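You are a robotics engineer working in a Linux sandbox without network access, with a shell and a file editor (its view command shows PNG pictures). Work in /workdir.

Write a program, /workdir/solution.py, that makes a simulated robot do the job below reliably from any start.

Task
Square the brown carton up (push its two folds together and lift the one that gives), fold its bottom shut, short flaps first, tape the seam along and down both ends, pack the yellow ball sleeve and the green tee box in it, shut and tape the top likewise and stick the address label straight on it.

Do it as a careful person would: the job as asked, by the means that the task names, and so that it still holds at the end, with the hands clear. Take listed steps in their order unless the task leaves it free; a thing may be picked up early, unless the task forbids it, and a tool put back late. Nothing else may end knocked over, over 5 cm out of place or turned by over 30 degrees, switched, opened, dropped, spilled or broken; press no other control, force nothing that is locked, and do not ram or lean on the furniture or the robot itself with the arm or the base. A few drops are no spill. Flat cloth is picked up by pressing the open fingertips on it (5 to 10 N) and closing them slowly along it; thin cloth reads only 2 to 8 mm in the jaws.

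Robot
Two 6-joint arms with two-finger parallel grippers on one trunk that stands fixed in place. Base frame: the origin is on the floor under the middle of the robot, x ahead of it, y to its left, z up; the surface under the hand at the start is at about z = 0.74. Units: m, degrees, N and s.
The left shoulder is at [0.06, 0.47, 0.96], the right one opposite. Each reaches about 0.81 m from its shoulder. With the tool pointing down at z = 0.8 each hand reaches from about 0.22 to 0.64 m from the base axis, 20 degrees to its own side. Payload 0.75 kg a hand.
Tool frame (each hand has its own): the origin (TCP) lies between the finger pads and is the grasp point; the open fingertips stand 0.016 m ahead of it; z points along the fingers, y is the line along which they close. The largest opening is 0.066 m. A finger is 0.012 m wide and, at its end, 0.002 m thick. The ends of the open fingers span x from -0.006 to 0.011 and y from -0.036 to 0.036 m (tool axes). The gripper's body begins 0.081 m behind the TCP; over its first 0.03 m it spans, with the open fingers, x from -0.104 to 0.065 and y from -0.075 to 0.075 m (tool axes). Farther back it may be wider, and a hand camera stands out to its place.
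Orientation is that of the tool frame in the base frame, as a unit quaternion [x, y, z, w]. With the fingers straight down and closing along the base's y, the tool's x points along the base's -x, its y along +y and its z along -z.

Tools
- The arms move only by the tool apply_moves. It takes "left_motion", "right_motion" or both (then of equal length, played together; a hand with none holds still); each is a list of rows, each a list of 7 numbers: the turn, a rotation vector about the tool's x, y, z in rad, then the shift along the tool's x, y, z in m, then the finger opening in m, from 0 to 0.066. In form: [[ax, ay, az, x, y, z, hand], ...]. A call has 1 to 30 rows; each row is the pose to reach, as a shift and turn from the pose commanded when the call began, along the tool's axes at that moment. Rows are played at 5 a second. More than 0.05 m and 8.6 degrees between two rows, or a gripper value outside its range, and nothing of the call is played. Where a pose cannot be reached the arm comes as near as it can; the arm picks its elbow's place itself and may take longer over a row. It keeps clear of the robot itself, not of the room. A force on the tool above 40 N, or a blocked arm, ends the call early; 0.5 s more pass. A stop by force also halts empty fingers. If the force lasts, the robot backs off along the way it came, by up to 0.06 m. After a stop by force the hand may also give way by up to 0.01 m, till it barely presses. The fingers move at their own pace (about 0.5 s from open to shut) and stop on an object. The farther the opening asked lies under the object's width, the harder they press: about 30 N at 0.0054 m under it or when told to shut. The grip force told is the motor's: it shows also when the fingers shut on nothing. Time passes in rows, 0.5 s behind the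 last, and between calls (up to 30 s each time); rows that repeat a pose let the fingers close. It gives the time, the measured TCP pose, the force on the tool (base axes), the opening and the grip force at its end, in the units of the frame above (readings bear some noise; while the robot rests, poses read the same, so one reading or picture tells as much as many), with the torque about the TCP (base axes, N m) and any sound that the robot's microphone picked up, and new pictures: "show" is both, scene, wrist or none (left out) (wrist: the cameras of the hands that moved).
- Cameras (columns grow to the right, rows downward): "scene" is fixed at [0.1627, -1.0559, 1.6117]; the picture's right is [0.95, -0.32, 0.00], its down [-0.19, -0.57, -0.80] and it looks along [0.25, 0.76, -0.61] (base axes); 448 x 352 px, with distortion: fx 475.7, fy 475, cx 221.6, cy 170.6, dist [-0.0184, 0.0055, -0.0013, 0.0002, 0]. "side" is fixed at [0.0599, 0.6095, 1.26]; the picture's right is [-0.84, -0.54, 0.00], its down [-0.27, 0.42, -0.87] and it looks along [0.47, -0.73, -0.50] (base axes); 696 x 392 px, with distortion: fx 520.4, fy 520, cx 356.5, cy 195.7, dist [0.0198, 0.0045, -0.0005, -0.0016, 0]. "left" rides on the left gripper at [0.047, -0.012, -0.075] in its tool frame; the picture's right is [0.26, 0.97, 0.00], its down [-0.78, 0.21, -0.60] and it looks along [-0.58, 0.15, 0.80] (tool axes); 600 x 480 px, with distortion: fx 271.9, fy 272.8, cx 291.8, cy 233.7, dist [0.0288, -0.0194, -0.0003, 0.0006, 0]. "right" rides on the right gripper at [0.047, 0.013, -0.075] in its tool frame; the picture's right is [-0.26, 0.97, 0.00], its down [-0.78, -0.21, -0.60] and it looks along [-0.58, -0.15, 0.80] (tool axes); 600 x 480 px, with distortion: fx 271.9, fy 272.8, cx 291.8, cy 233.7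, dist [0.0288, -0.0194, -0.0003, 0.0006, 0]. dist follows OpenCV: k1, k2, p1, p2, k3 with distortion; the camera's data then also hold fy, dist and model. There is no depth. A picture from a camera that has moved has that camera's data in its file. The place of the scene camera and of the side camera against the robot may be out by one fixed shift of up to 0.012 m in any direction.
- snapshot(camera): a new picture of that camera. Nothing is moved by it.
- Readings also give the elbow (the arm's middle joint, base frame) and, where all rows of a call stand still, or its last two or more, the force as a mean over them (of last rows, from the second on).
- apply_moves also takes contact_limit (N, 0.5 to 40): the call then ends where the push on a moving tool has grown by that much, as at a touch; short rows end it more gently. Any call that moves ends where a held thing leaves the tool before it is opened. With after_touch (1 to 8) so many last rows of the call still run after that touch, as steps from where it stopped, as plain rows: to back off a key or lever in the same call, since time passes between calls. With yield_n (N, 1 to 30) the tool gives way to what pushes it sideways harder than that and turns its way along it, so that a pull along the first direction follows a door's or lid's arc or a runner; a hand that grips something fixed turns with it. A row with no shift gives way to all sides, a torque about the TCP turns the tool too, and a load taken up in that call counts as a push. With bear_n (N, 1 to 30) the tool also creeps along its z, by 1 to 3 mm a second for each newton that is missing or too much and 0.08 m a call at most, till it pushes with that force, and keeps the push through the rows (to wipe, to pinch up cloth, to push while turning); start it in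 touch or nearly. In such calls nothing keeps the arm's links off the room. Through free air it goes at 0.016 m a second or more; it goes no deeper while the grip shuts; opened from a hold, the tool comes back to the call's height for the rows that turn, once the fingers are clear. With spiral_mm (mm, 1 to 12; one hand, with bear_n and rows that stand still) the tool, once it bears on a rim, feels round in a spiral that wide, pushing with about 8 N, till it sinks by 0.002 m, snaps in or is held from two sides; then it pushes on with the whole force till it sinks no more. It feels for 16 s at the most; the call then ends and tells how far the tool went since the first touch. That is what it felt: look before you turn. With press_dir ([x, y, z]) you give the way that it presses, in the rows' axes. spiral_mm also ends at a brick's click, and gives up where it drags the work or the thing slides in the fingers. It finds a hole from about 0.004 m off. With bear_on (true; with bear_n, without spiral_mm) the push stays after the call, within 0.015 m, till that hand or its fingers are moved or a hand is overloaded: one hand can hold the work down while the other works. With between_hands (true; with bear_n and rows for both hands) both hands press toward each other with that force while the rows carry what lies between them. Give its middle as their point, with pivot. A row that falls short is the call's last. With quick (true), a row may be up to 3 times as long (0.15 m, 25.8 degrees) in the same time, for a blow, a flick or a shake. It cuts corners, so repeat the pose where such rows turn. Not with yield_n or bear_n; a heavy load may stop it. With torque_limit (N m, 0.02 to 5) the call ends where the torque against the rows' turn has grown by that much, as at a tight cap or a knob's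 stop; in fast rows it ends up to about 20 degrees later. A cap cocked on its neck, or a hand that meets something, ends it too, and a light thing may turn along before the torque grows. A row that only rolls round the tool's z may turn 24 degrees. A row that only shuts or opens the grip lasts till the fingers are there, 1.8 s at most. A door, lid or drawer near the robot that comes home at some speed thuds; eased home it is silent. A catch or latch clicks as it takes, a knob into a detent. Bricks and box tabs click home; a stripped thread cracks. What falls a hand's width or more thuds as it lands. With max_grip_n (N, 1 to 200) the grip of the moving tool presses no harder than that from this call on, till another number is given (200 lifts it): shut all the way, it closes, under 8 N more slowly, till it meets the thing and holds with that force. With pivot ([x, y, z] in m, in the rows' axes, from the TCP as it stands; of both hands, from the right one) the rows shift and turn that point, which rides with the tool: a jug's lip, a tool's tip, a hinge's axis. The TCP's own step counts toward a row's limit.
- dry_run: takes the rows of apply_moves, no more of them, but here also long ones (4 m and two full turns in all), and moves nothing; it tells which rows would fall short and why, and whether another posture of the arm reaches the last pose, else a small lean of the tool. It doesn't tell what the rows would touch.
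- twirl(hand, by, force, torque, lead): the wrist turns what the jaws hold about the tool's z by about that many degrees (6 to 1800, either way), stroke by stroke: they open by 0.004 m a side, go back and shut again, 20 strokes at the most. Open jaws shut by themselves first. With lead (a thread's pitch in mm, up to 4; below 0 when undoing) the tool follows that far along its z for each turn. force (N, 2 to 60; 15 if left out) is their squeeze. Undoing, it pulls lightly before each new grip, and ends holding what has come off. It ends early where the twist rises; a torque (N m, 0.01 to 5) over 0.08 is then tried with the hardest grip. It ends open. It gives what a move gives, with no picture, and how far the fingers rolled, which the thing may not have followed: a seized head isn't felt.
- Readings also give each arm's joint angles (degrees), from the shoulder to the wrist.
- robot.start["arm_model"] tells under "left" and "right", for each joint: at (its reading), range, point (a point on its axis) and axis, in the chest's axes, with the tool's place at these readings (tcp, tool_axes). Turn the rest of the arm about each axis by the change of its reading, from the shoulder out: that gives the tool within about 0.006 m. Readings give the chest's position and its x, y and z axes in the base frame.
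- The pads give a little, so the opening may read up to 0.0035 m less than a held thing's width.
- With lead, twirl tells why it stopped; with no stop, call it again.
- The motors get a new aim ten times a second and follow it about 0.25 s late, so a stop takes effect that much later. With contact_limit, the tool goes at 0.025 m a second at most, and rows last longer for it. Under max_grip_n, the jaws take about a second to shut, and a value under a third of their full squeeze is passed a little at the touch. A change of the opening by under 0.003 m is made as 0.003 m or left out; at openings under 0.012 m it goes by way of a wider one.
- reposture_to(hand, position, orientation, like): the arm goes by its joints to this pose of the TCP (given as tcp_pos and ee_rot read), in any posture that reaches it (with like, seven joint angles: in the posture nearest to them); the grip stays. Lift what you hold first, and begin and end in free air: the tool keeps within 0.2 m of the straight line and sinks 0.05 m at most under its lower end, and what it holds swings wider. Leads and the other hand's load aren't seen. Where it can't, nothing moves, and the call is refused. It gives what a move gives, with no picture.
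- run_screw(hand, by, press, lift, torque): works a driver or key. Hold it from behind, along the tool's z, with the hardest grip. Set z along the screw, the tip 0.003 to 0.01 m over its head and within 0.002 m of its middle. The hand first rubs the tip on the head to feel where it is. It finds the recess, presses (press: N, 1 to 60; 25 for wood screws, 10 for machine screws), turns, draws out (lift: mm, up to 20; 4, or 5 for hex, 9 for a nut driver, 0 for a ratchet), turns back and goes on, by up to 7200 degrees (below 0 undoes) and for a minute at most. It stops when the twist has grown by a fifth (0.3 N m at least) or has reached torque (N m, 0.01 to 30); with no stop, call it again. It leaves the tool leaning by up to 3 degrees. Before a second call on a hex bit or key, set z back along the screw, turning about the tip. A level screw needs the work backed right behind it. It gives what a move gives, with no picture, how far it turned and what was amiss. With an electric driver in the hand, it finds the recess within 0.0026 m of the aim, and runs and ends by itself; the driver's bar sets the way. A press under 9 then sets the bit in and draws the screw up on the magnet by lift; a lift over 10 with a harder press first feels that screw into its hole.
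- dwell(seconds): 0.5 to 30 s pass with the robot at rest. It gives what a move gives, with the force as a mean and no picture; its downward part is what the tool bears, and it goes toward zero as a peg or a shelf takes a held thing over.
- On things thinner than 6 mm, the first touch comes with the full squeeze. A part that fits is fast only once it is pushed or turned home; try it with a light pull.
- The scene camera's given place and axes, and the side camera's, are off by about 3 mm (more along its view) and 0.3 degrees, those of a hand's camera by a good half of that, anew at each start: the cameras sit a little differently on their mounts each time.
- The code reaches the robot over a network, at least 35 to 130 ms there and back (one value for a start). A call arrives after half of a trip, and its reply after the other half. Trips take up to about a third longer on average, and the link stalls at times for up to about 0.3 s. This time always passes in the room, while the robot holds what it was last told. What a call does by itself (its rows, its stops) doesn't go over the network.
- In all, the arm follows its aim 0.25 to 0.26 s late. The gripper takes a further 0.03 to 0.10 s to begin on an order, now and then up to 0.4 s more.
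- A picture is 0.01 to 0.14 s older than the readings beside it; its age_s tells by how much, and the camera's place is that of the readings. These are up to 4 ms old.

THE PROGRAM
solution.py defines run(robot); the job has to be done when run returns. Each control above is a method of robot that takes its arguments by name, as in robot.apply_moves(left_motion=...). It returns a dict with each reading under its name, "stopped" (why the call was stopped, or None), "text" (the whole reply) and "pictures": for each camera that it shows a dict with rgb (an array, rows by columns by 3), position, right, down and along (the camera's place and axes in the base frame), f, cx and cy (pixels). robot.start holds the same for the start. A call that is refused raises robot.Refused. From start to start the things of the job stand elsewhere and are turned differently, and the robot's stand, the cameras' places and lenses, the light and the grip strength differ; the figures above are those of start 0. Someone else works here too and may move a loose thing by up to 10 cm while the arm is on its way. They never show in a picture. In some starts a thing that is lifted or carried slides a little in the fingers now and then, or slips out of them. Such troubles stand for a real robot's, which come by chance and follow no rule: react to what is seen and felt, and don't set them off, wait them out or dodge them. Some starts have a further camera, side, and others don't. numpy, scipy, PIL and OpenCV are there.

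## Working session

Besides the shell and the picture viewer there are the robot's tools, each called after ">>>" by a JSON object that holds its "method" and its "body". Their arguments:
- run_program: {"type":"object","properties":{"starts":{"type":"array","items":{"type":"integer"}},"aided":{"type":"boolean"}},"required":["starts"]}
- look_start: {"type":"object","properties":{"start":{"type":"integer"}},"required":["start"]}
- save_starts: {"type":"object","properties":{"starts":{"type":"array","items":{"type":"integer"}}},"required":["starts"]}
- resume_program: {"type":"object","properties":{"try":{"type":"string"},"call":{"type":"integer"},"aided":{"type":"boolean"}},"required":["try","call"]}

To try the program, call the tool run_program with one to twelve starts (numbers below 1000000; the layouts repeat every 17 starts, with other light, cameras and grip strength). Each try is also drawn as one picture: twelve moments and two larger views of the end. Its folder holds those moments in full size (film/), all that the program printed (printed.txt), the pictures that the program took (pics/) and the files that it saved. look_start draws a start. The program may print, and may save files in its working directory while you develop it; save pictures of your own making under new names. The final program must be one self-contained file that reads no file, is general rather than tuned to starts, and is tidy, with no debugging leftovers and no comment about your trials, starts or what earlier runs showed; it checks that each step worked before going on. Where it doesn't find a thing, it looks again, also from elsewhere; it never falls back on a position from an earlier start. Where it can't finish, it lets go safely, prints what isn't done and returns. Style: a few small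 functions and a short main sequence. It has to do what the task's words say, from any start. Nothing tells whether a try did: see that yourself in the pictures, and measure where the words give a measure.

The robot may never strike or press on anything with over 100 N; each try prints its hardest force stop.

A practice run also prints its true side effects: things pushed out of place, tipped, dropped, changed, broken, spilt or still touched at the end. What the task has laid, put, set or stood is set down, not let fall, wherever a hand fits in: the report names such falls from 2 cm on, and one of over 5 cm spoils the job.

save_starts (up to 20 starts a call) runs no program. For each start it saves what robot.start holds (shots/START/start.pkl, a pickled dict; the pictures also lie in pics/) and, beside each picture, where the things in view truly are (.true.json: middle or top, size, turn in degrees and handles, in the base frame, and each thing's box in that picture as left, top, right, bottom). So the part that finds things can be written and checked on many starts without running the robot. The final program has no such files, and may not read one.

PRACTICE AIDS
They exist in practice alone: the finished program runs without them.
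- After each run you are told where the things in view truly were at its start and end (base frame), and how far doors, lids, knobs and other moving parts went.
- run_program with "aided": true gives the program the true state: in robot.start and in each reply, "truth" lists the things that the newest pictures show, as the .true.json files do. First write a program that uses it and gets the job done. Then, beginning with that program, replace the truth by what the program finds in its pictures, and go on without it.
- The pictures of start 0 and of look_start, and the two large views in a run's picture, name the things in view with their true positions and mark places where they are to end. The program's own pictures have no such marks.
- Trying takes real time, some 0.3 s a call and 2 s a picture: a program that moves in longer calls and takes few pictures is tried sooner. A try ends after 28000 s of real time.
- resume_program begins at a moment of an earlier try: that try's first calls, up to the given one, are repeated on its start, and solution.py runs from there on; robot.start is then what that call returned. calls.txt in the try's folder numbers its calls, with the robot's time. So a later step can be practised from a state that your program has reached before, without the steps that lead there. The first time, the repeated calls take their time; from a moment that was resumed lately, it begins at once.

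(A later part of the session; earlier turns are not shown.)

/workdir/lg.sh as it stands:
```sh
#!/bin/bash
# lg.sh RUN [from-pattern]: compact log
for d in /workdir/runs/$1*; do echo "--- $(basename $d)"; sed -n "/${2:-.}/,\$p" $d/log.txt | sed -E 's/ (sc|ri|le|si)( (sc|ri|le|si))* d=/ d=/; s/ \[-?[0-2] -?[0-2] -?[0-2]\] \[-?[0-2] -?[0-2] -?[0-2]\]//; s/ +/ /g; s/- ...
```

>>> {"method": "run_program", "body": {"starts": [36,43,44,45,46,48], "aided": true}}

```text
start 36: the program ran to its end; ended at 1479 s after 1204 calls; force stops 1, the hardest at 40 N; side effects: none; picture: runs/093_start36/film.png
truly, at the start (base frame, m): brown carton middle [0.462, -0.1, 0.742], turned -105.0 degrees; yellow ball sleeve middle [0.345, 0.113, 0.763], turned 105.0 degrees; brown carton inside top [0.419, -0.088, 0.818], turned -105.0 degrees; green tee box middle [0.463, 0.095, 0.755], turned 88.0 degrees; address label middle [0.522, 0.264, 0.815], turned -89.0 degrees; brown carton back bottom flap middle [0.337, -0.221, 0.751], turned to 0.0 degrees (shut 90.0, open 0.0); brown carton front bottom flap middle [0.376, -0.077, 0.742], turned to 0.0 degrees (shut 90.0, open 0.0); brown carton left bottom flap middle [0.388, -0.049, 0.748], turned to 0.0 degrees (shut 90.0, open 0.0); brown carton back wall middle [0.423, -0.245, 0.751], turned to 178.0 degrees (shut 90.0, open 0.0); brown carton left wall middle [0.47, -0.071, 0.748], turned to 2.0 degrees (shut 90.0, open 0.0); label feeder middle [0.558, 0.264, 0.777], turned -89.0 degrees; brown carton back top flap middle [0.508, -0.268, 0.751], turned to 0.0 degrees (shut 90.0, open 0.0); brown carton front top flap middle [0.548, -0.124, 0.742], turned to 0.0 degrees (shut 90.0, open 0.0);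 brown carton left top flap middle [0.552, -0.093, 0.748], turned to 0.0 degrees (shut 90.0, open 0.0)
truly, at the end (base frame, m): brown carton middle [0.491, -0.056, 0.792], turned -90.0 degrees; address label middle [0.382, -0.043, 0.845], turned -178.0 degrees; brown carton right top flap middle [0.413, -0.124, 0.839], turned to 90.0 degrees (shut 90.0, open 0.0); brown carton left top flap middle [0.414, 0.013, 0.838], turned to 91.2 degrees (shut 90.0, open 0.0); brown carton back top flap middle [0.375, -0.055, 0.843], turned to 90.3 degrees (shut 90.0, open 0.0); brown carton right wall middle [0.413, -0.162, 0.792], turned to 89.8 degrees (shut 90.0, open 0.0); brown carton left wall middle [0.414, 0.051, 0.792], turned to 89.8 degrees (shut 90.0, open 0.0); brown carton front top flap middle [0.452, -0.055, 0.843], turned to 90.3 degrees (shut 90.0, open 0.0); brown carton back wall middle [0.337, -0.055, 0.792], turned to 90.2 degrees (shut 90.0, open 0.0); label feeder middle [0.558, 0.264, 0.777], turned -89.0 degrees; red tape gun middle [0.493, -0.519, 0.769], turned 7.0 degrees
truly, parts that move: brown carton back bottom flap turns from 90 (shut) to 0 (open) degrees: 0 at the start, -2.4 to 90.3 on the way, 89.9 at the end; brown carton front bottom flap turns from 90 (shut) to 0 (open) degrees: 0 at the start, -0.4 to 90.3 on the way, 89.9 at the end; brown carton left bottom flap turns from 90 (shut) to 0 (open) degrees: 0 at the start, -3.3 to 100.7 on the way, 89.7 at the end; brown carton back wall turns from 90 (shut) to 0 (open) degrees: 178 at the start, 45.9 to 178 on the way, 90.2 at the end; brown carton left wall turns from 90 (shut) to 0 (open) degrees: 2 at the start, 2 to 134.1 on the way, 89.8 at the end; brown carton back top flap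 turns from 90 (shut) to 0 (open) degrees: 0 at the start, -2.7 to 90.3 on the way, 90.3 at the end; brown carton front top flap turns from 90 (shut) to 0 (open) degrees: 0 at the start, -5.3 to 90.3 on the way, 90.3 at the end; brown carton left top flap turns from 90 (shut) to 0 (open) degrees: 0 at the start, 0 to 172 on the way, 91.2 at the end

start 43: the program ran to its end; ended at 514 s after 434 calls; force stops 7, the hardest at 47 N; side effects: none; picture: runs/093_start43/film.png
truly, at the start (base frame, m): brown carton middle [0.431, -0.163, 0.742], turned -44.0 degrees; yellow ball sleeve middle [0.385, 0.072, 0.763], turned 43.0 degrees; brown carton inside top [0.4, -0.196, 0.818], turned -44.0 degrees; green tee box middle [0.45, 0.198, 0.755], turned -152.0 degrees; address label middle [0.536, 0.065, 0.815], turned -113.0 degrees; brown carton left bottom flap middle [0.35, -0.204, 0.748], turned to 0.0 degrees (shut 90.0, open 0.0); brown carton front bottom flap middle [0.369, -0.228, 0.742], turned to 0.0 degrees (shut 90.0, open 0.0); brown carton left wall middle [0.409, -0.143, 0.748], turned to 2.0 degrees (shut 90.0, open 0.0); brown carton back bottom flap middle [0.478, -0.331, 0.751], turned to 0.0 degrees (shut 90.0, open 0.0); brown carton left top flap middle [0.467, -0.081, 0.748], turned to 0.0 degrees (shut 90.0, open 0.0); label feeder middle [0.568, 0.051, 0.777], turned -113.0 degrees; brown carton back wall middle [0.539, -0.267, 0.751], turned to 178.0 degrees (shut 90.0, open 0.0); brown carton front top flap middle [0.492, -0.099, 0.742], turned to 0.0 degrees (shut 90.0, open 0.0); brown carton right bottom flap middle [0.503, -0.349, 0.744], turned to -0.0 degrees (shut 90.0, open 0.0); brown carton right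 wall middle [0.561, -0.288, 0.744], turned to 2.0 degrees (shut 90.0, open 0.0); brown carton back top flap middle [0.6, -0.202, 0.751], turned to 0.0 degrees (shut 90.0, open 0.0)
truly, at the end (base frame, m): brown carton middle [0.375, -0.03, 0.742], turned -70.0 degrees; yellow ball sleeve middle [0.517, 0.308, 0.763], turned 180.0 degrees; brown carton inside top [0.333, -0.045, 0.819], turned -70.0 degrees; green tee box middle [0.485, 0.399, 0.755], turned -180.0 degrees; address label middle [0.536, 0.065, 0.815], turned -113.0 degrees; brown carton left wall middle [0.365, -0.002, 0.748], turned to 2.0 degrees (shut 90.0, open 0.0); brown carton right wall middle [0.436, -0.199, 0.744], turned to 2.0 degrees (shut 90.0, open 0.0); brown carton left top flap middle [0.445, 0.027, 0.748], turned to 0.0 degrees (shut 90.0, open 0.0); brown carton left bottom flap middle [0.285, -0.03, 0.748], turned to 0.0 degrees (shut 90.0, open 0.0); brown carton back wall middle [0.426, -0.171, 0.751], turned to 178.0 degrees (shut 90.0, open 0.0); brown carton right bottom flap middle [0.356, -0.228, 0.744], turned to -0.1 degrees (shut 90.0, open 0.0); brown carton right top flap middle [0.516, -0.171, 0.744], turned to -0.0 degrees (shut 90.0, open 0.0); brown carton front bottom flap middle [0.291, -0.06, 0.742], turned to 0.0 degrees (shut 90.0, open 0.0); brown carton back bottom flap middle [0.342, -0.201, 0.751], turned to 0.5 degrees (shut 90.0, open 0.0); brown carton back top flap middle [0.509, -0.141, 0.751], turned to 0.0 degrees (shut 90.0, open 0.0); red tape gun middle [0.469, -0.508, 0.769], turned 18.0 degrees
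truly, parts that move: brown carton left bottom flap turns from 90 (shut) to 0 (open) degrees: 0 at the start, 0 to 0 on the way, 0 at the end; brown carton front bottom flap turns from 90 (shut) to 0 (open) degrees: 0 at the start, 0 to 0 on the way, 0 at the end; brown carton left wall turns from 90 (shut) to 0 (open) degrees: 2 at the start, 2 to 2 on the way, 2 at the end; brown carton back bottom flap turns from 90 (shut) to 0 (open) degrees: 0 at the start, 0 to 0.5 on the way, 0.5 at the end; brown carton left top flap turns from 90 (shut) to 0 (open) degrees: 0 at the start, 0 to 0 on the way, 0 at the end; brown carton back wall turns from 90 (shut) to 0 (open) degrees: 178 at the start, 178 to 178 on the way, 178 at the end; brown carton front top flap turns from 90 (shut) to 0 (open) degrees: 0 at the start, 0 to 0 on the way, 0 at the end; brown carton right bottom flap turns from 90 (shut) to 0 (open) degrees: -0 at the start, -0.1 to -0 on the way, -0.1 at the end

start 44: the program ran to its end; ended at 906 s after 750 calls; force stops 2, the hardest at 44 N; side effects: mail carton back bottom is still touched; mail carton front bottom is still touched; picture: runs/093_start44/film.png
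truly, at the start (base frame, m): brown carton middle [0.44, -0.148, 0.742], turned -81.0 degrees; yellow ball sleeve middle [0.368, 0.134, 0.763], turned 90.0 degrees; brown carton inside top [0.396, -0.155, 0.818], turned -81.0 degrees; green tee box middle [0.479, 0.145, 0.755], turned 175.0 degrees; address label middle [0.586, 0.138, 0.815], turned -73.0 degrees; brown carton left bottom flap middle [0.352, -0.131, 0.748], turned to 0.0 degrees (shut 90.0, open 0.0); brown carton front bottom flap middle [0.353, -0.162, 0.742], turned to 0.0 degrees (shut 90.0, open 0.0); brown carton left wall middle [0.436, -0.118, 0.748], turned to 2.0 degrees (shut 90.0, open 0.0); brown carton back bottom flap middle [0.376, -0.31, 0.751], turned to 0.0 degrees (shut 90.0, open 0.0); brown carton back wall middle [0.463, -0.296, 0.751], turned to 178.0 degrees (shut 90.0, open 0.0); brown carton right bottom flap middle [0.384, -0.339, 0.744], turned to -0.0 degrees (shut 90.0, open 0.0); brown carton right wall middle [0.468, -0.326, 0.744], turned to 2.0 degrees (shut 90.0, open 0.0); brown carton left top flap middle [0.52, -0.105, 0.748], turned to 0.0 degrees (shut 90.0, open 0.0); brown carton front top flap middle [0.528, -0.134, 0.742], turned to 0.0 degrees (shut 90.0, open 0.0); brown carton back top flap middle [0.551, -0.282, 0.751], turned to 0.0 degrees (shut 90.0, open 0.0); label feeder middle [0.62, 0.148, 0.777], turned -73.0 degrees
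truly, at the end (base frame, m): brown carton middle [0.487, -0.044, 0.866], turned 89.0 degrees; yellow ball sleeve middle [0.484, 0.397, 0.763], turned 180.0 degrees; brown carton inside top [0.41, -0.043, 0.911], turned 89.0 degrees; green tee box middle [0.546, 0.309, 0.755], turned -180.0 degrees; address label middle [0.586, 0.138, 0.815], turned -73.0 degrees; brown carton right bottom flap middle [0.411, 0.026, 0.911], turned to 93.7 degrees (shut 90.0, open 0.0); brown carton right wall middle [0.411, 0.064, 0.866], turned to 89.8 degrees (shut 90.0, open 0.0); brown carton back bottom flap middle [0.371, -0.042, 0.917], turned to 89.9 degrees (shut 90.0, open 0.0); brown carton front bottom flap middle [0.449, -0.044, 0.917], turned to 89.9 degrees (shut 90.0, open 0.0); brown carton back wall middle [0.333, -0.042, 0.866], turned to 90.2 degrees (shut 90.0, open 0.0); brown carton left bottom flap middle [0.409, -0.112, 0.913], turned to 89.7 degrees (shut 90.0, open 0.0); brown carton back top flap middle [0.334, -0.042, 0.778], turned to 0.8 degrees (shut 90.0, open 0.0); brown carton front top flap middle [0.486, -0.044, 0.778], turned to 0.9 degrees (shut 90.0, open 0.0); brown carton left wall middle [0.409, -0.15, 0.866], turned to 89.8 degrees (shut 90.0, open 0.0); brown carton left top flap middle [0.409, -0.15, 0.782], turned to -0.0 degrees (shut 90.0, open 0.0); label feeder middle [0.62, 0.148, 0.777], turned -73.0 degrees
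truly, parts that move: brown carton left bottom flap turns from 90 (shut) to 0 (open) degrees: 0 at the start, -5.9 to 101.3 on the way, 89.7 at the end; brown carton front bottom flap turns from 90 (shut) to 0 (open) degrees: 0 at the start, -1.8 to 90.3 on the way, 89.9 at the end; brown carton left wall turns from 90 (shut) to 0 (open) degrees: 2 at the start, 2 to 133.9 on the way, 89.8 at the end; brown carton back bottom flap turns from 90 (shut) to 0 (open) degrees: 0 at the start, -2.5 to 90.3 on the way, 89.9 at the end; brown carton back wall turns from 90 (shut) to 0 (open) degrees: 178 at the start, 46.1 to 178 on the way, 90.2 at the end; brown carton right bottom flap turns from 90 (shut) to 0 (open) degrees: -0 at the start, -0.1 to 172 on the way, 93.7 at the end; brown carton right wall turns from 90 (shut) to 0 (open) degrees: 2 at the start, 2 to 133.9 on the way, 89.8 at the end; brown carton left top flap turns from 90 (shut) to 0 (open) degrees: 0 at the start, 0 to 0 on the way, -0 at the end

start 45: the program ran to its end; ended at 1461 s after 1154 calls; force stops 0; side effects: none; picture: runs/093_start45/film.png
truly, at the start (base frame, m): yellow ball sleeve middle [0.318, 0.071, 0.763], turned 82.0 degrees; brown carton inside top [0.41, -0.072, 0.818], turned -107.0 degrees; green tee box middle [0.419, 0.137, 0.755], turned -20.0 degrees; address label middle [0.529, 0.152, 0.815], turned -100.0 degrees; brown carton back wall middle [0.409, -0.228, 0.751], turned to 178.0 degrees (shut 90.0, open 0.0); brown carton back bottom flap middle [0.324, -0.202, 0.751], turned to 0.0 degrees (shut 90.0, open 0.0); brown carton front bottom flap middle [0.368, -0.059, 0.742], turned to 0.0 degrees (shut 90.0, open 0.0); brown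 carton right wall middle [0.4, -0.257, 0.744], turned to 2.0 degrees (shut 90.0, open 0.0); brown carton left wall middle [0.461, -0.056, 0.748], turned to 2.0 degrees (shut 90.0, open 0.0); brown carton right bottom flap middle [0.319, -0.232, 0.744], turned to -0.0 degrees (shut 90.0, open 0.0); brown carton left bottom flap middle [0.38, -0.031, 0.748], turned to 0.0 degrees (shut 90.0, open 0.0); brown carton back top flap middle [0.493, -0.255, 0.751], turned to 0.0 degrees (shut 90.0, open 0.0); brown carton front top flap middle [0.537, -0.111, 0.742], turned to 0.0 degrees (shut 90.0, open 0.0); brown carton right top flap middle [0.481, -0.282, 0.744], turned to -0.0 degrees (shut 90.0, open 0.0); brown carton left top flap middle [0.543, -0.081, 0.748], turned to 0.0 degrees (shut 90.0, open 0.0); label feeder middle [0.564, 0.146, 0.777], turned -100.0 degrees
truly, at the end (base frame, m): brown carton middle [0.465, -0.039, 0.792], turned -92.0 degrees; address label middle [0.35, -0.032, 0.845], turned 180.0 degrees; brown carton right top flap middle [0.386, -0.106, 0.839], turned to 90.0 degrees (shut 90.0, open 0.0); brown carton left top flap middle [0.39, 0.032, 0.836], turned to 94.7 degrees (shut 90.0, open 0.0); brown carton back top flap middle [0.349, -0.036, 0.843], turned to 90.3 degrees (shut 90.0, open 0.0); brown carton right wall middle [0.385, -0.144, 0.792], turned to 89.8 degrees (shut 90.0, open 0.0); brown carton left wall middle [0.391, 0.07, 0.792], turned to 89.8 degrees (shut 90.0, open 0.0); brown carton front top flap middle [0.426, -0.038, 0.843], turned to 90.3 degrees (shut 90.0, open 0.0); brown carton back wall middle [0.311, -0.035, 0.792], turned to 90.2 degrees (shut 90.0, open 0.0); label feeder middle [0.564, 0.146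, 0.777], turned -100.0 degrees; red tape gun middle [0.501, -0.497, 0.769], turned 21.0 degrees
truly, parts that move: brown carton back wall turns from 90 (shut) to 0 (open) degrees: 178 at the start, 45.8 to 178 on the way, 90.2 at the end; brown carton back bottom flap turns from 90 (shut) to 0 (open) degrees: 0 at the start, -2.2 to 90.3 on the way, 89.9 at the end; brown carton front bottom flap turns from 90 (shut) to 0 (open) degrees: 0 at the start, -0.1 to 90.3 on the way, 89.9 at the end; brown carton right wall turns from 90 (shut) to 0 (open) degrees: 2 at the start, 2 to 134.2 on the way, 89.8 at the end; brown carton left wall turns from 90 (shut) to 0 (open) degrees: 2 at the start, 2 to 134.2 on the way, 89.8 at the end; brown carton right bottom flap turns from 90 (shut) to 0 (open) degrees: -0 at the start, -0 to 172 on the way, 89.7 at the end; brown carton left bottom flap turns from 90 (shut) to 0 (open) degrees: 0 at the start, -2.4 to 100.6 on the way, 89.7 at the end; brown carton back top flap turns from 90 (shut) to 0 (open) degrees: 0 at the start, -2 to 90.3 on the way, 90.3 at the end

start 46: the program ran to its end; ended at 1485 s after 1178 calls; force stops 0; side effects: none; picture: runs/093_start46/film.png
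truly, at the start (base frame, m): brown carton middle [0.48, -0.175, 0.742], turned -90.0 degrees; yellow ball sleeve middle [0.369, 0.038, 0.763], turned -115.0 degrees; brown carton inside top [0.435, -0.175, 0.818], turned -90.0 degrees; green tee box middle [0.491, 0.074, 0.755], turned -166.0 degrees; address label middle [0.601, 0.08, 0.815], turned -90.0 degrees; brown carton front bottom flap middle [0.391, -0.175, 0.742], turned to 0.0 degrees (shut 90.0, open 0.0); brown carton left bottom flap middle [0.395, -0.145, 0.748], turned to 0.0 degrees (shut 90.0, open 0.0); brown carton back bottom flap middle [0.391, -0.325, 0.751], turned to 0.0 degrees (shut 90.0, open 0.0); brown carton left wall middle [0.48, -0.145, 0.748], turned to 2.0 degrees (shut 90.0, open 0.0); brown carton right bottom flap middle [0.395, -0.355, 0.744], turned to -0.0 degrees (shut 90.0, open 0.0); brown carton back wall middle [0.48, -0.325, 0.751], turned to 178.0 degrees (shut 90.0, open 0.0); brown carton right wall middle [0.48, -0.355, 0.744], turned to 2.0 degrees (shut 90.0, open 0.0); brown carton left top flap middle [0.565, -0.145, 0.748], turned to 0.0 degrees (shut 90.0, open 0.0); brown carton front top flap middle [0.569, -0.175, 0.742], turned to 0.0 degrees (shut 90.0, open 0.0); brown carton back top flap middle [0.569, -0.325, 0.751], turned to 0.0 degrees (shut 90.0, open 0.0); brown carton right top flap middle [0.565, -0.355, 0.744], turned to -0.0 degrees (shut 90.0, open 0.0)
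truly, at the end (base frame, m): brown carton middle [0.489, -0.035, 0.792], turned -89.0 degrees; address label middle [0.373, -0.044, 0.845], turned -173.0 degrees; brown carton right top flap middle [0.413, -0.104, 0.839], turned to 90.0 degrees (shut 90.0, open 0.0); brown carton left top flap middle [0.411, 0.033, 0.838], turned to 91.7 degrees (shut 90.0, open 0.0); brown carton back top flap middle [0.374, -0.036, 0.843], turned to 90.3 degrees (shut 90.0, open 0.0); brown carton right wall middle [0.413, -0.143, 0.792], turned to 90.0 degrees (shut 90.0, open 0.0); brown carton left wall middle [0.411, 0.071, 0.792], turned to 90.0 degrees (shut 90.0, open 0.0); brown carton front top flap middle [0.451, -0.035, 0.843], turned to 90.2 degrees (shut 90.0, open 0.0); brown carton back wall middle [0.335, -0.037, 0.792], turned to 90.0 degrees (shut 90.0, open 0.0); label feeder middle [0.636, 0.08, 0.777], turned -90.0 degrees
truly, parts that move: brown carton front bottom flap turns from 90 (shut) to 0 (open) degrees: 0 at the start, -0.1 to 90.3 on the way, 90 at the end; brown carton left bottom flap turns from 90 (shut) to 0 (open) degrees: 0 at the start, -3.7 to 99 on the way, 89.7 at the end; brown carton back bottom flap turns from 90 (shut) to 0 (open) degrees: 0 at the start, -2.9 to 90.3 on the way, 89.9 at the end; brown carton left wall turns from 90 (shut) to 0 (open) degrees: 2 at the start, 2 to 135 on the way, 90 at the end; brown carton right bottom flap turns from 90 (shut) to 0 (open) degrees: -0 at the start, -0.1 to 172 on the way, 89.7 at the end; brown carton back wall turns from 90 (shut) to 0 (open) degrees: 178 at the start, 45 to 178 on the way, 90 at the end; brown carton right wall turns from 90 (shut) to 0 (open) degrees: 2 at the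 start, 2 to 135 on the way, 90 at the end; brown carton left top flap turns from 90 (shut) to 0 (open) degrees: 0 at the start, 0 to 164.9 on the way, 91.7 at the end

start 48: the program ran to its end; ended at 519 s after 419 calls; force stops 7, the hardest at 45 N; side effects: none; picture: runs/093_start48/film.png
truly, at the start (base frame, m): brown carton middle [0.502, -0.132, 0.742], turned -110.0 degrees; yellow ball sleeve middle [0.363, 0.241, 0.763], turned 85.0 degrees; brown carton inside top [0.46, -0.117, 0.818], turned -110.0 degrees; green tee box middle [0.47, 0.051, 0.755], turned -20.0 degrees; address label middle [0.628, 0.082, 0.815], turned -66.0 degrees; brown carton back bottom flap middle [0.368, -0.244, 0.751], turned to 0.0 degrees (shut 90.0, open 0.0); brown carton right bottom flap middle [0.362, -0.273, 0.744], turned to -0.0 degrees (shut 90.0, open 0.0); brown carton back wall middle [0.452, -0.274, 0.751], turned to 178.0 degrees (shut 90.0, open 0.0); brown carton front bottom flap middle [0.419, -0.102, 0.742], turned to 0.0 degrees (shut 90.0, open 0.0); brown carton right wall middle [0.441, -0.302, 0.744], turned to 2.0 degrees (shut 90.0, open 0.0); brown carton left bottom flap middle [0.432, -0.075, 0.748], turned to 0.0 degrees (shut 90.0, open 0.0); brown carton left wall middle [0.512, -0.104, 0.748], turned to 2.0 degrees (shut 90.0, open 0.0); brown carton back top flap middle [0.535, -0.303, 0.751], turned to 0.0 degrees (shut 90.0, open 0.0); brown carton right top flap middle [0.521, -0.331, 0.744], turned to -0.0 degrees (shut 90.0, open 0.0); brown carton front top flap middle [0.586, -0.162, 0.742], turned to 0.0 degrees (shut 90.0, open 0.0); brown carton left top flap middle [0.592, -0.133, 0.748],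 turned to 0.0 degrees (shut 90.0, open 0.0)
truly, at the end (base frame, m): brown carton middle [0.415, -0.017, 0.742], turned -98.0 degrees; yellow ball sleeve middle [0.488, 0.402, 0.763], turned -180.0 degrees; brown carton inside top [0.371, -0.011, 0.818], turned -98.0 degrees; green tee box middle [0.546, 0.313, 0.755], turned 0.0 degrees; address label middle [0.628, 0.082, 0.815], turned -66.0 degrees; brown carton left wall middle [0.419, 0.013, 0.748], turned to 2.0 degrees (shut 90.0, open 0.0); brown carton right wall middle [0.39, -0.196, 0.744], turned to 2.0 degrees (shut 90.0, open 0.0); brown carton left top flap middle [0.503, 0.001, 0.748], turned to 0.0 degrees (shut 90.0, open 0.0); brown carton right bottom flap middle [0.306, -0.184, 0.744], turned to -0.0 degrees (shut 90.0, open 0.0); brown carton back wall middle [0.395, -0.166, 0.751], turned to 178.0 degrees (shut 90.0, open 0.0); brown carton left bottom flap middle [0.335, 0.024, 0.748], turned to 0.4 degrees (shut 90.0, open 0.0); brown carton front top flap middle [0.503, -0.029, 0.742], turned to 0.0 degrees (shut 90.0, open 0.0); brown carton back bottom flap middle [0.307, -0.154, 0.751], turned to 0.0 degrees (shut 90.0, open 0.0); brown carton front bottom flap middle [0.327, -0.005, 0.742], turned to 0.0 degrees (shut 90.0, open 0.0); brown carton back top flap middle [0.483, -0.178, 0.751], turned to 0.0 degrees (shut 90.0, open 0.0); label feeder middle [0.66, 0.096, 0.777], turned -66.0 degrees
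truly, parts that move: brown carton back bottom flap turns from 90 (shut) to 0 (open) degrees: 0 at the start, 0 to 0 on the way, 0 at the end; brown carton right bottom flap turns from 90 (shut) to 0 (open) degrees: -0 at the start, -0 to -0 on the way, -0 at the end; brown carton back wall turns from 90 (shut) to 0 (open) degrees: 178 at the start, 178 to 178 on the way, 178 at the end; brown carton front bottom flap turns from 90 (shut) to 0 (open) degrees: 0 at the start, 0 to 0 on the way, 0 at the end; brown carton right wall turns from 90 (shut) to 0 (open) degrees: 2 at the start, 2 to 2 on the way, 2 at the end; brown carton left bottom flap turns from 90 (shut) to 0 (open) degrees: 0 at the start, 0 to 0.4 on the way, 0.4 at the end; brown carton left wall turns from 90 (shut) to 0 (open) degrees: 2 at the start, 2 to 2 on the way, 2 at the end; brown carton back top flap turns from 90 (shut) to 0 (open) degrees: 0 at the start, 0 to 0 on the way, 0 at the end
```

```bash
cd /workdir; for s in 43 48; do ./lg.sh 093_start$s "== .* square" | grep -v "see \|why" | grep -v slide/drag | cut -c1-150 | head -18; done; ./sm.sh 093_start44 | tail -n 22
```

```text
--- 093_start43
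== 4 square #151 t=225 cpu=75
 l square/push_folds cost 0.16 [0, 0, 1] [ 46 23 125 -53 -19 131]
 r square/push_folds cost 0.15 [] [ 8 36 93 41 67 -122]
 #220 press l square/push_folds [0 0 0] [-7. 10. 13.]
 #221 press r square/push_folds [0 0 1] [-6. -2. 7.]
 #223 STOP push_folds/together stopped in row 3 (left hand): the force on the tool passed its limit at 46 N (the readings are from after the 
Beginning a step anew, as a move ended early (stopped in row 3 (left hand): the force on the tool passed its limit at 46 N (the readings are from afte
 l square/push_folds cost 0.17 [0, 0, 1] [ 46 24 125 127 20 -50]
 r square/push_folds cost 0.15 [] [ 7 37 93 40 67 -122]
 #254 press l square/push_folds [0 0 0] [-6. 9. 12.]
 #255 press r square/push_folds [0 0 1] [-8. -2. 9.]
 #257 STOP push_folds/together stopped in row 4 (left hand): the force on the tool passed its limit at 43 N (the readings are from after the 
Beginning a step anew, as a move ended early (stopped in row 4 (left hand): the force on the tool passed its limit at 43 N (the readings are from afte
 l square/push_folds cost 0.17 [0, 0, 1] [ 46 24 125 127 20 -49]
 r square/push_folds cost 0.15 [] [ 7 37 93 40 67 -122]
 #288 press l square/push_folds [0 0 -1] [-2. 5. 8.]
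 #290 press r square/push_folds [0 0 2] [0. -2. 2.]
--- 093_start48
== 4 square #149 t=238 cpu=76
 l square/push_folds cost 0.10 [0, 0, 1] [ 31 39 94 57 50 -21]
 r square/push_folds cost 0.22 [] [ 11 16 133 -110 -38 51]
 #208 press l square/push_folds [0 0 0] [-8. 6. 11.]
 #209 press r square/push_folds [0 0 1] [-9. -6. 18.]
 #211 STOP push_folds/together stopped in row 4 (right hand): the force on the tool passed its limit at 42 N (the readings are from after the
Beginning a step anew, as a move ended early (stopped in row 4 (right hand): the force on the tool passed its limit at 42 N (the readings are from aft
 l square/push_folds cost 0.09 [0, 0, 1] [ 31 39 94 57 50 -21]
 r square/push_folds cost 0.18 [] [ 10 15 134 70 38 -130]
 #243 press l square/push_folds [0 0 0] [-7. 6. 11.]
 #244 press r square/push_folds [0 0 0] [-10. -5. 16.]
 #247 STOP push_folds/together stopped in row 2 (right hand): the force on the tool passed its limit at 42 N (the readings are from after the
Beginning a step anew, as a move ended early (stopped in row 2 (right hand): the force on the tool passed its limit at 42 N (the readings are from aft
 l square/push_folds cost 0.09 [0, 0, 1] [ 31 41 90 55 51 -19]
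 r square/push_folds cost 0.18 [] [ 8 16 133 69 39 -130]
 #278 press l square/push_folds [0 0 -1] [-8. 6. 9.]
 #279 press r square/push_folds [0 0 1] [-10. -7. 18.]
 #411 STOP shut_right/pinch_short stopped in row 2 (right hand): the held thing left the tool; the commanded pose is now the measured one
== 9 shut_long carton #468 t=600 cpu=102
 #503 press l shut_long/press_flaps [0 0 11] [ 1. -1. 5.]
== 14 tape_strip tape gun #658 t=808 cpu=130
 #696 travel/repose heard: thud
 #696 STOP put_down/travel stopped (right hand): the held thing left the tool; the commanded pose is now the measured one
Beginning a step anew, as the right arm was stopped on its way.
 #703 see tape tape gun 0.42 0.95 d=319 [0 0 0] [0 0 0] [666 -402] 89
 r tape_strip/take_gun cost inf None False
Beginning a step anew, as the right hand has no room for its work.
 r tape_strip/take_gun cost inf None False
Beginning a step anew, as the right hand has no room for its work.
 r tape_strip/take_gun cost inf None False
Beginning a step anew, as the right hand has no room for its work.
 r tape_strip/take_gun cost inf None False
Beginning a step anew, as the right hand has no room for its work.
 r tape_strip/take_gun cost inf None False
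Beginning a step anew, as the right hand has no room for its work.
 r tape_strip/take_gun cost inf None False
FAILED #745 <run_path>.Failed: the right hand has no room for its work

end w90 b 90 94 90 90
```

```bash
cd /workdir && sed -n '/^def push_folds/,/^def overbend/p' new/e_steps.py; W=200 ./lg.sh 093_start44 "== 11" | grep -v "why\|turn/\|hold_shut" | head -24; sed -n '688,697p' runs/093_start44/calls.txt | tr '\n' ';'; grep -h "see square/push_folds" runs/093_start4[38]/log.txt | cut -c1-120 | sed -n '1,2p;15,16p'
```

```text
def push_folds(rig, carton):
    """Push the two folds together and lift the one that gives, till the walls stand upright."""
    left, right = rig.arms
    first = carton.skew if carton.skew > 5 else 0
    spot = left.begin(lambda *spot: from_above(at_low_fold(carton, 0.012, *spot)), LOW_FOLD, carton, 0.0, margin=0.005,
                      dislike=lambda along, sway, _: 20 * abs(along) + abs(sway) / 50)
    right.begin(lambda: from_above(at_high_fold(carton, first, 0.012), at_high_fold(carton, 90)), work=carton, width=OPEN)
    low = moved(at_low_fold(carton, 0, *spot), left.press(-4 * Z, at_low_fold(carton, 0.012, *spot)))
    offset = RANDOM.uniform(-0.004, 0) * Z if first else right.press(-4 * Z, at_high_fold(carton, 0, 0.012))
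    right.move(moved(at_high_fold(carton, first, 0.012), offset), step=0.01)
    rig.together(*[(low, moved(at_high_fold(carton, first), offset))] * 2, step=0.005)
    foot = (carton.T @ carton.wall(2))[:3, :3]
    for skew in [first, first, first + 3] + [skew for skew in (10, 20, 40, 60, 75, 88) if skew > first + 6]:
        force = np.interp(skew, (20, 40, 75, 88), (22, 12, 10, 6))
        right.push = force * foot @ unit(-LENGTH / 2 * X - fold(skew) - 0.05 * Y * (skew > 20))
        left.push, right.push = -right.push * [1, 1, 0] - 3 * Z, right.push - 3 * Z * (skew == 0)
        rig.together(*[(low, moved(at_high_fold(carton, skew), offset))] * 2, step=0.005 if skew < 40 else 0.01)
    carton.become(carton.skewed(91))
    carton.spread = RACKING
    left.push, right.push = np.zeros(3), -2 * foot[:, 0] - 6 * Z
    rig.together(*[(left.aim, moved(right.aim, -0.003 * Z))] * 3)
    left.shift(0.015 * Z - 0.02 * foot[:, 0], step=0.005)


def overbend(rig, carton):
--- 093_start44
== 11 tape_strip tape gun #508 t=644 cpu=106
 #514 see tape_strip/take_gun tape gun 0.92 d=3 [629 -551] -5 err [4 1 0] 0 tilt 0
 r tape_strip/take_gun cost 0.55 [26] [-10 29 76 -1 76 -9]
 #518 grasp r tape_strip/take_gun w=21.6 f=28
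 #520 press l tape/tape_strip [0 0 1] [ 2. -2. 5.]
 r tape_strip/roll_up cost 0.17 [] [ 52 -8 98 -46 61 -119]
 #527 see tape_strip/roll_up 0.76 0.12 0.17 0.18 0.73 0.93 0.76 0.92 0.92 0.78 0.56 0.1 0.95 d=11 [-1 0 -3] [0 0 0] [408 -33] 91 sk 91 err [2 1 -1] 0 w90 b 90 94 90 89 err [1 1 -1] dir -1 -2 grip [-59
 #536 see tape_strip/roll_along 0.85 0.9 d=6 [410 -30] 91 sk 91 err [4 2 0] -1 w90 b 90 94 90 90 err [3 2 0] dir -1 -1 grip [-62 -13 0] [ 0.63 0.03 0.78]
 #539 press r tape_strip/roll_along [0 0 -3] [2. 2. 5.]
 #541 move/play heard: snap
 #545 see tape_strip/roll_along 0.84 0.93 d=2 [410 -31] 91 sk 91 err [4 1 0] -1 w90 b 90 94 90 90 err [3 0 5] dir -2 -1 grip [-63 -13 0] [ 0.63 0.03 0.78]
 r tape_strip/put_down cost 0.12 [] [-11 22 99 4 34 -12]
 #558 shows tape_strip/taped 1.00
 #563 shows tape_strip/taped 1.00
== 12 turn #566 t=716 cpu=112
 #589 see squeeze/strayed 0.97 d=0 [411 -28] 92 sk 90 err [5 3 0] 0 w90 b 90 94 90 90
 #608 see tape/turn 0.98 d=5 [385 -65] -160 sk 90 err [4 3 0] 0 w90 b 90 94 90 90
 #628 see squeeze/strayed 1.0 d=0 [384 -65] -160 sk 90 err [3 3 0] 0 w90 b 90 94 90 90
 #645 see tape/turn 0.96 d=4 [1 1 3] [0 0 -1] [408 -38] -91 sk 90 err [4 1 0] -1 w90 b 90 94 90 90
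== 14 tape_strip tape gun #658 t=808 cpu=130
 #663 see tape_strip/take_gun tape gun 0.92 d=7 [630 -545] -4 err [3 1 0] 0 tilt 0
 r tape_strip/take_gun cost 0.57 [26] [-10 28 76 -1 76 -9]
 #667 grasp r tape_strip/take_gun w=21.6 f=28
688 847.4 s apply_moves;689 851.2 s apply_moves;690 854.3 s apply_moves;691 855.4 s dwell;692 855.5 s snapshot;693 855.5 s snapshot;694 855.6 s snapshot;695 858.6 s reposture_to;696 861.0 s reposture_to;697 861.9 s apply_moves;  #209 see square/push_folds carton 0.99 sc ri le si d=0 [-1 -1 -1] [0 -0 -1] [402 -99] 110 sk 2  err [1 2 -0] -0 w2
  #218 see square/push_folds carton 0.98 sc ri le si d=1 [0 -1 0] [-1 1 -0] [402 -100] 110 sk 2  err [2 0 -0] -0 w2
  #199 see square/push_folds carton 0.99 sc ri le si d=2 [-1 1 -1] [1 -1 0] [402 -93] 81 sk 2  err [2 -2 -0] -0 w2
  #206 see square/push_folds carton 0.96 ri le si d=2 [-1 -1 1] [1 1 1] [401 -94] 81 sk 2  err [2 -3 -0] -0 w2
```

```bash
cd /workdir; ls; ls new; wc -l new/*.py; cat sm.sh lg.sh
```

```text
__pycache__
dev
last.sh
lg.sh
mont.py
new
new_081
new_093
pics
runs
sc.py
shots
sm.sh
solution.py
start0
v
a_geom.py
b_vision.py
build.sh
c_motion.py
d_things.py
e_steps.py
ed.py
f_main.py
h.py
lay.py
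layouts.pkl
mk.py
mock.py
mock0.py
off.py
peek.py
pl.py
rough.pkl
rp.py
sub.py
t1.py
t2.py
t3.py
t4.py
t5.py
t6.py
t7.py
t8.py
t9.py
x1.py
x2.py
x3.py
   279 new/a_geom.py
   213 new/b_vision.py
   331 new/c_motion.py
   329 new/d_things.py
   898 new/e_steps.py
   161 new/ed.py
    34 new/f_main.py
   214 new/h.py
     8 new/lay.py
    16 new/mk.py
    39 new/mock.py
    12 new/mock0.py
    27 new/off.py
     7 new/peek.py
    19 new/pl.py
    35 new/rp.py
    10 new/sub.py
    12 new/t1.py
    13 new/t2.py
    38 new/t3.py
    35 new/t4.py
    41 new/t5.py
     8 new/t6.py
    24 new/t7.py
     8 new/t8.py
     9 new/t9.py
     5 new/x1.py
     7 new/x2.py
    14 new/x3.py
  2846 total
#!/bin/bash
# sm.sh RUN: only the notable lines
for d in /workdir/runs/$1*; do echo "--- $(basename $d)"; python3 - $d <<'PY'
import sys, re
point = ''
for l in open(sys.argv[1] + '/log.txt'):
    l = re.sub(r' +', ' ', l.rstrip()); l = re.sub(r' (sc|ri|le|si)( (sc|ri|le|si))* d=', ' d=', l); l = re.sub(r'-0\b(?!\.)', '0', l)
    if l.startswith('=='): point = l; continue
    show = not re.match(r' (#\d+|[lr] |why|carton|ball|tee|label|tape)|edges|places', l) or re.search('STOP|LOST|out of reach', l) and 'fill/pack' not in l or 'heard' in l and 'snap' not in l
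    if m := re.search(r' cost (\S+)', l): show = float(m[1]) > (2 if 'fill/pack' in l else 1.6)
    if m := re.search(r' shows \S+ (\S+)', l): show = float(m[1]) < 0.95
    if m := re.search(r' press .*?\[(\S+) (\S+) (\S+)\]', l): show = abs(float(m[3])) > 8
    if ' see ' in l:
        shares = [float(x) for x in re.findall(r' ([01]\.\d+)', l.split(' d=')[0])]; d = float(re.search(r' d=(\d+)', l)[1])
        e = re.search(r'err \[(\S+) (\S+) (\S+)\] (-?\d+)?', l)
        show = max(shares) < 0.7 or d > 35 and 'drag' not in l or e and (max(abs(float(x)) for x in e.groups()[:3]) > 10 or abs(float(e[4] or 0)) > 3) or 'label_carton' in l
    if show:
        if point: print(point); point = ''
        print(l[:170])
PY
done
#!/bin/bash
# lg.sh RUN [from-pattern]: compact log
for d in /workdir/runs/$1*; do echo "--- $(basename $d)"; sed -n "/${2:-.}/,\$p" $d/log.txt | sed -E 's/ (sc|ri|le|si)( (sc|ri|le|si))* d=/ d=/; s/ \[-?[0-2] -?[0-2] -?[0-2]\] \[-?[0-2] -?[0-2] -?[0-2]\]//; s/ +/ /g; s/-0\b/0/g; s/ carton / /' | cut -c1-${W:-190}; done
```

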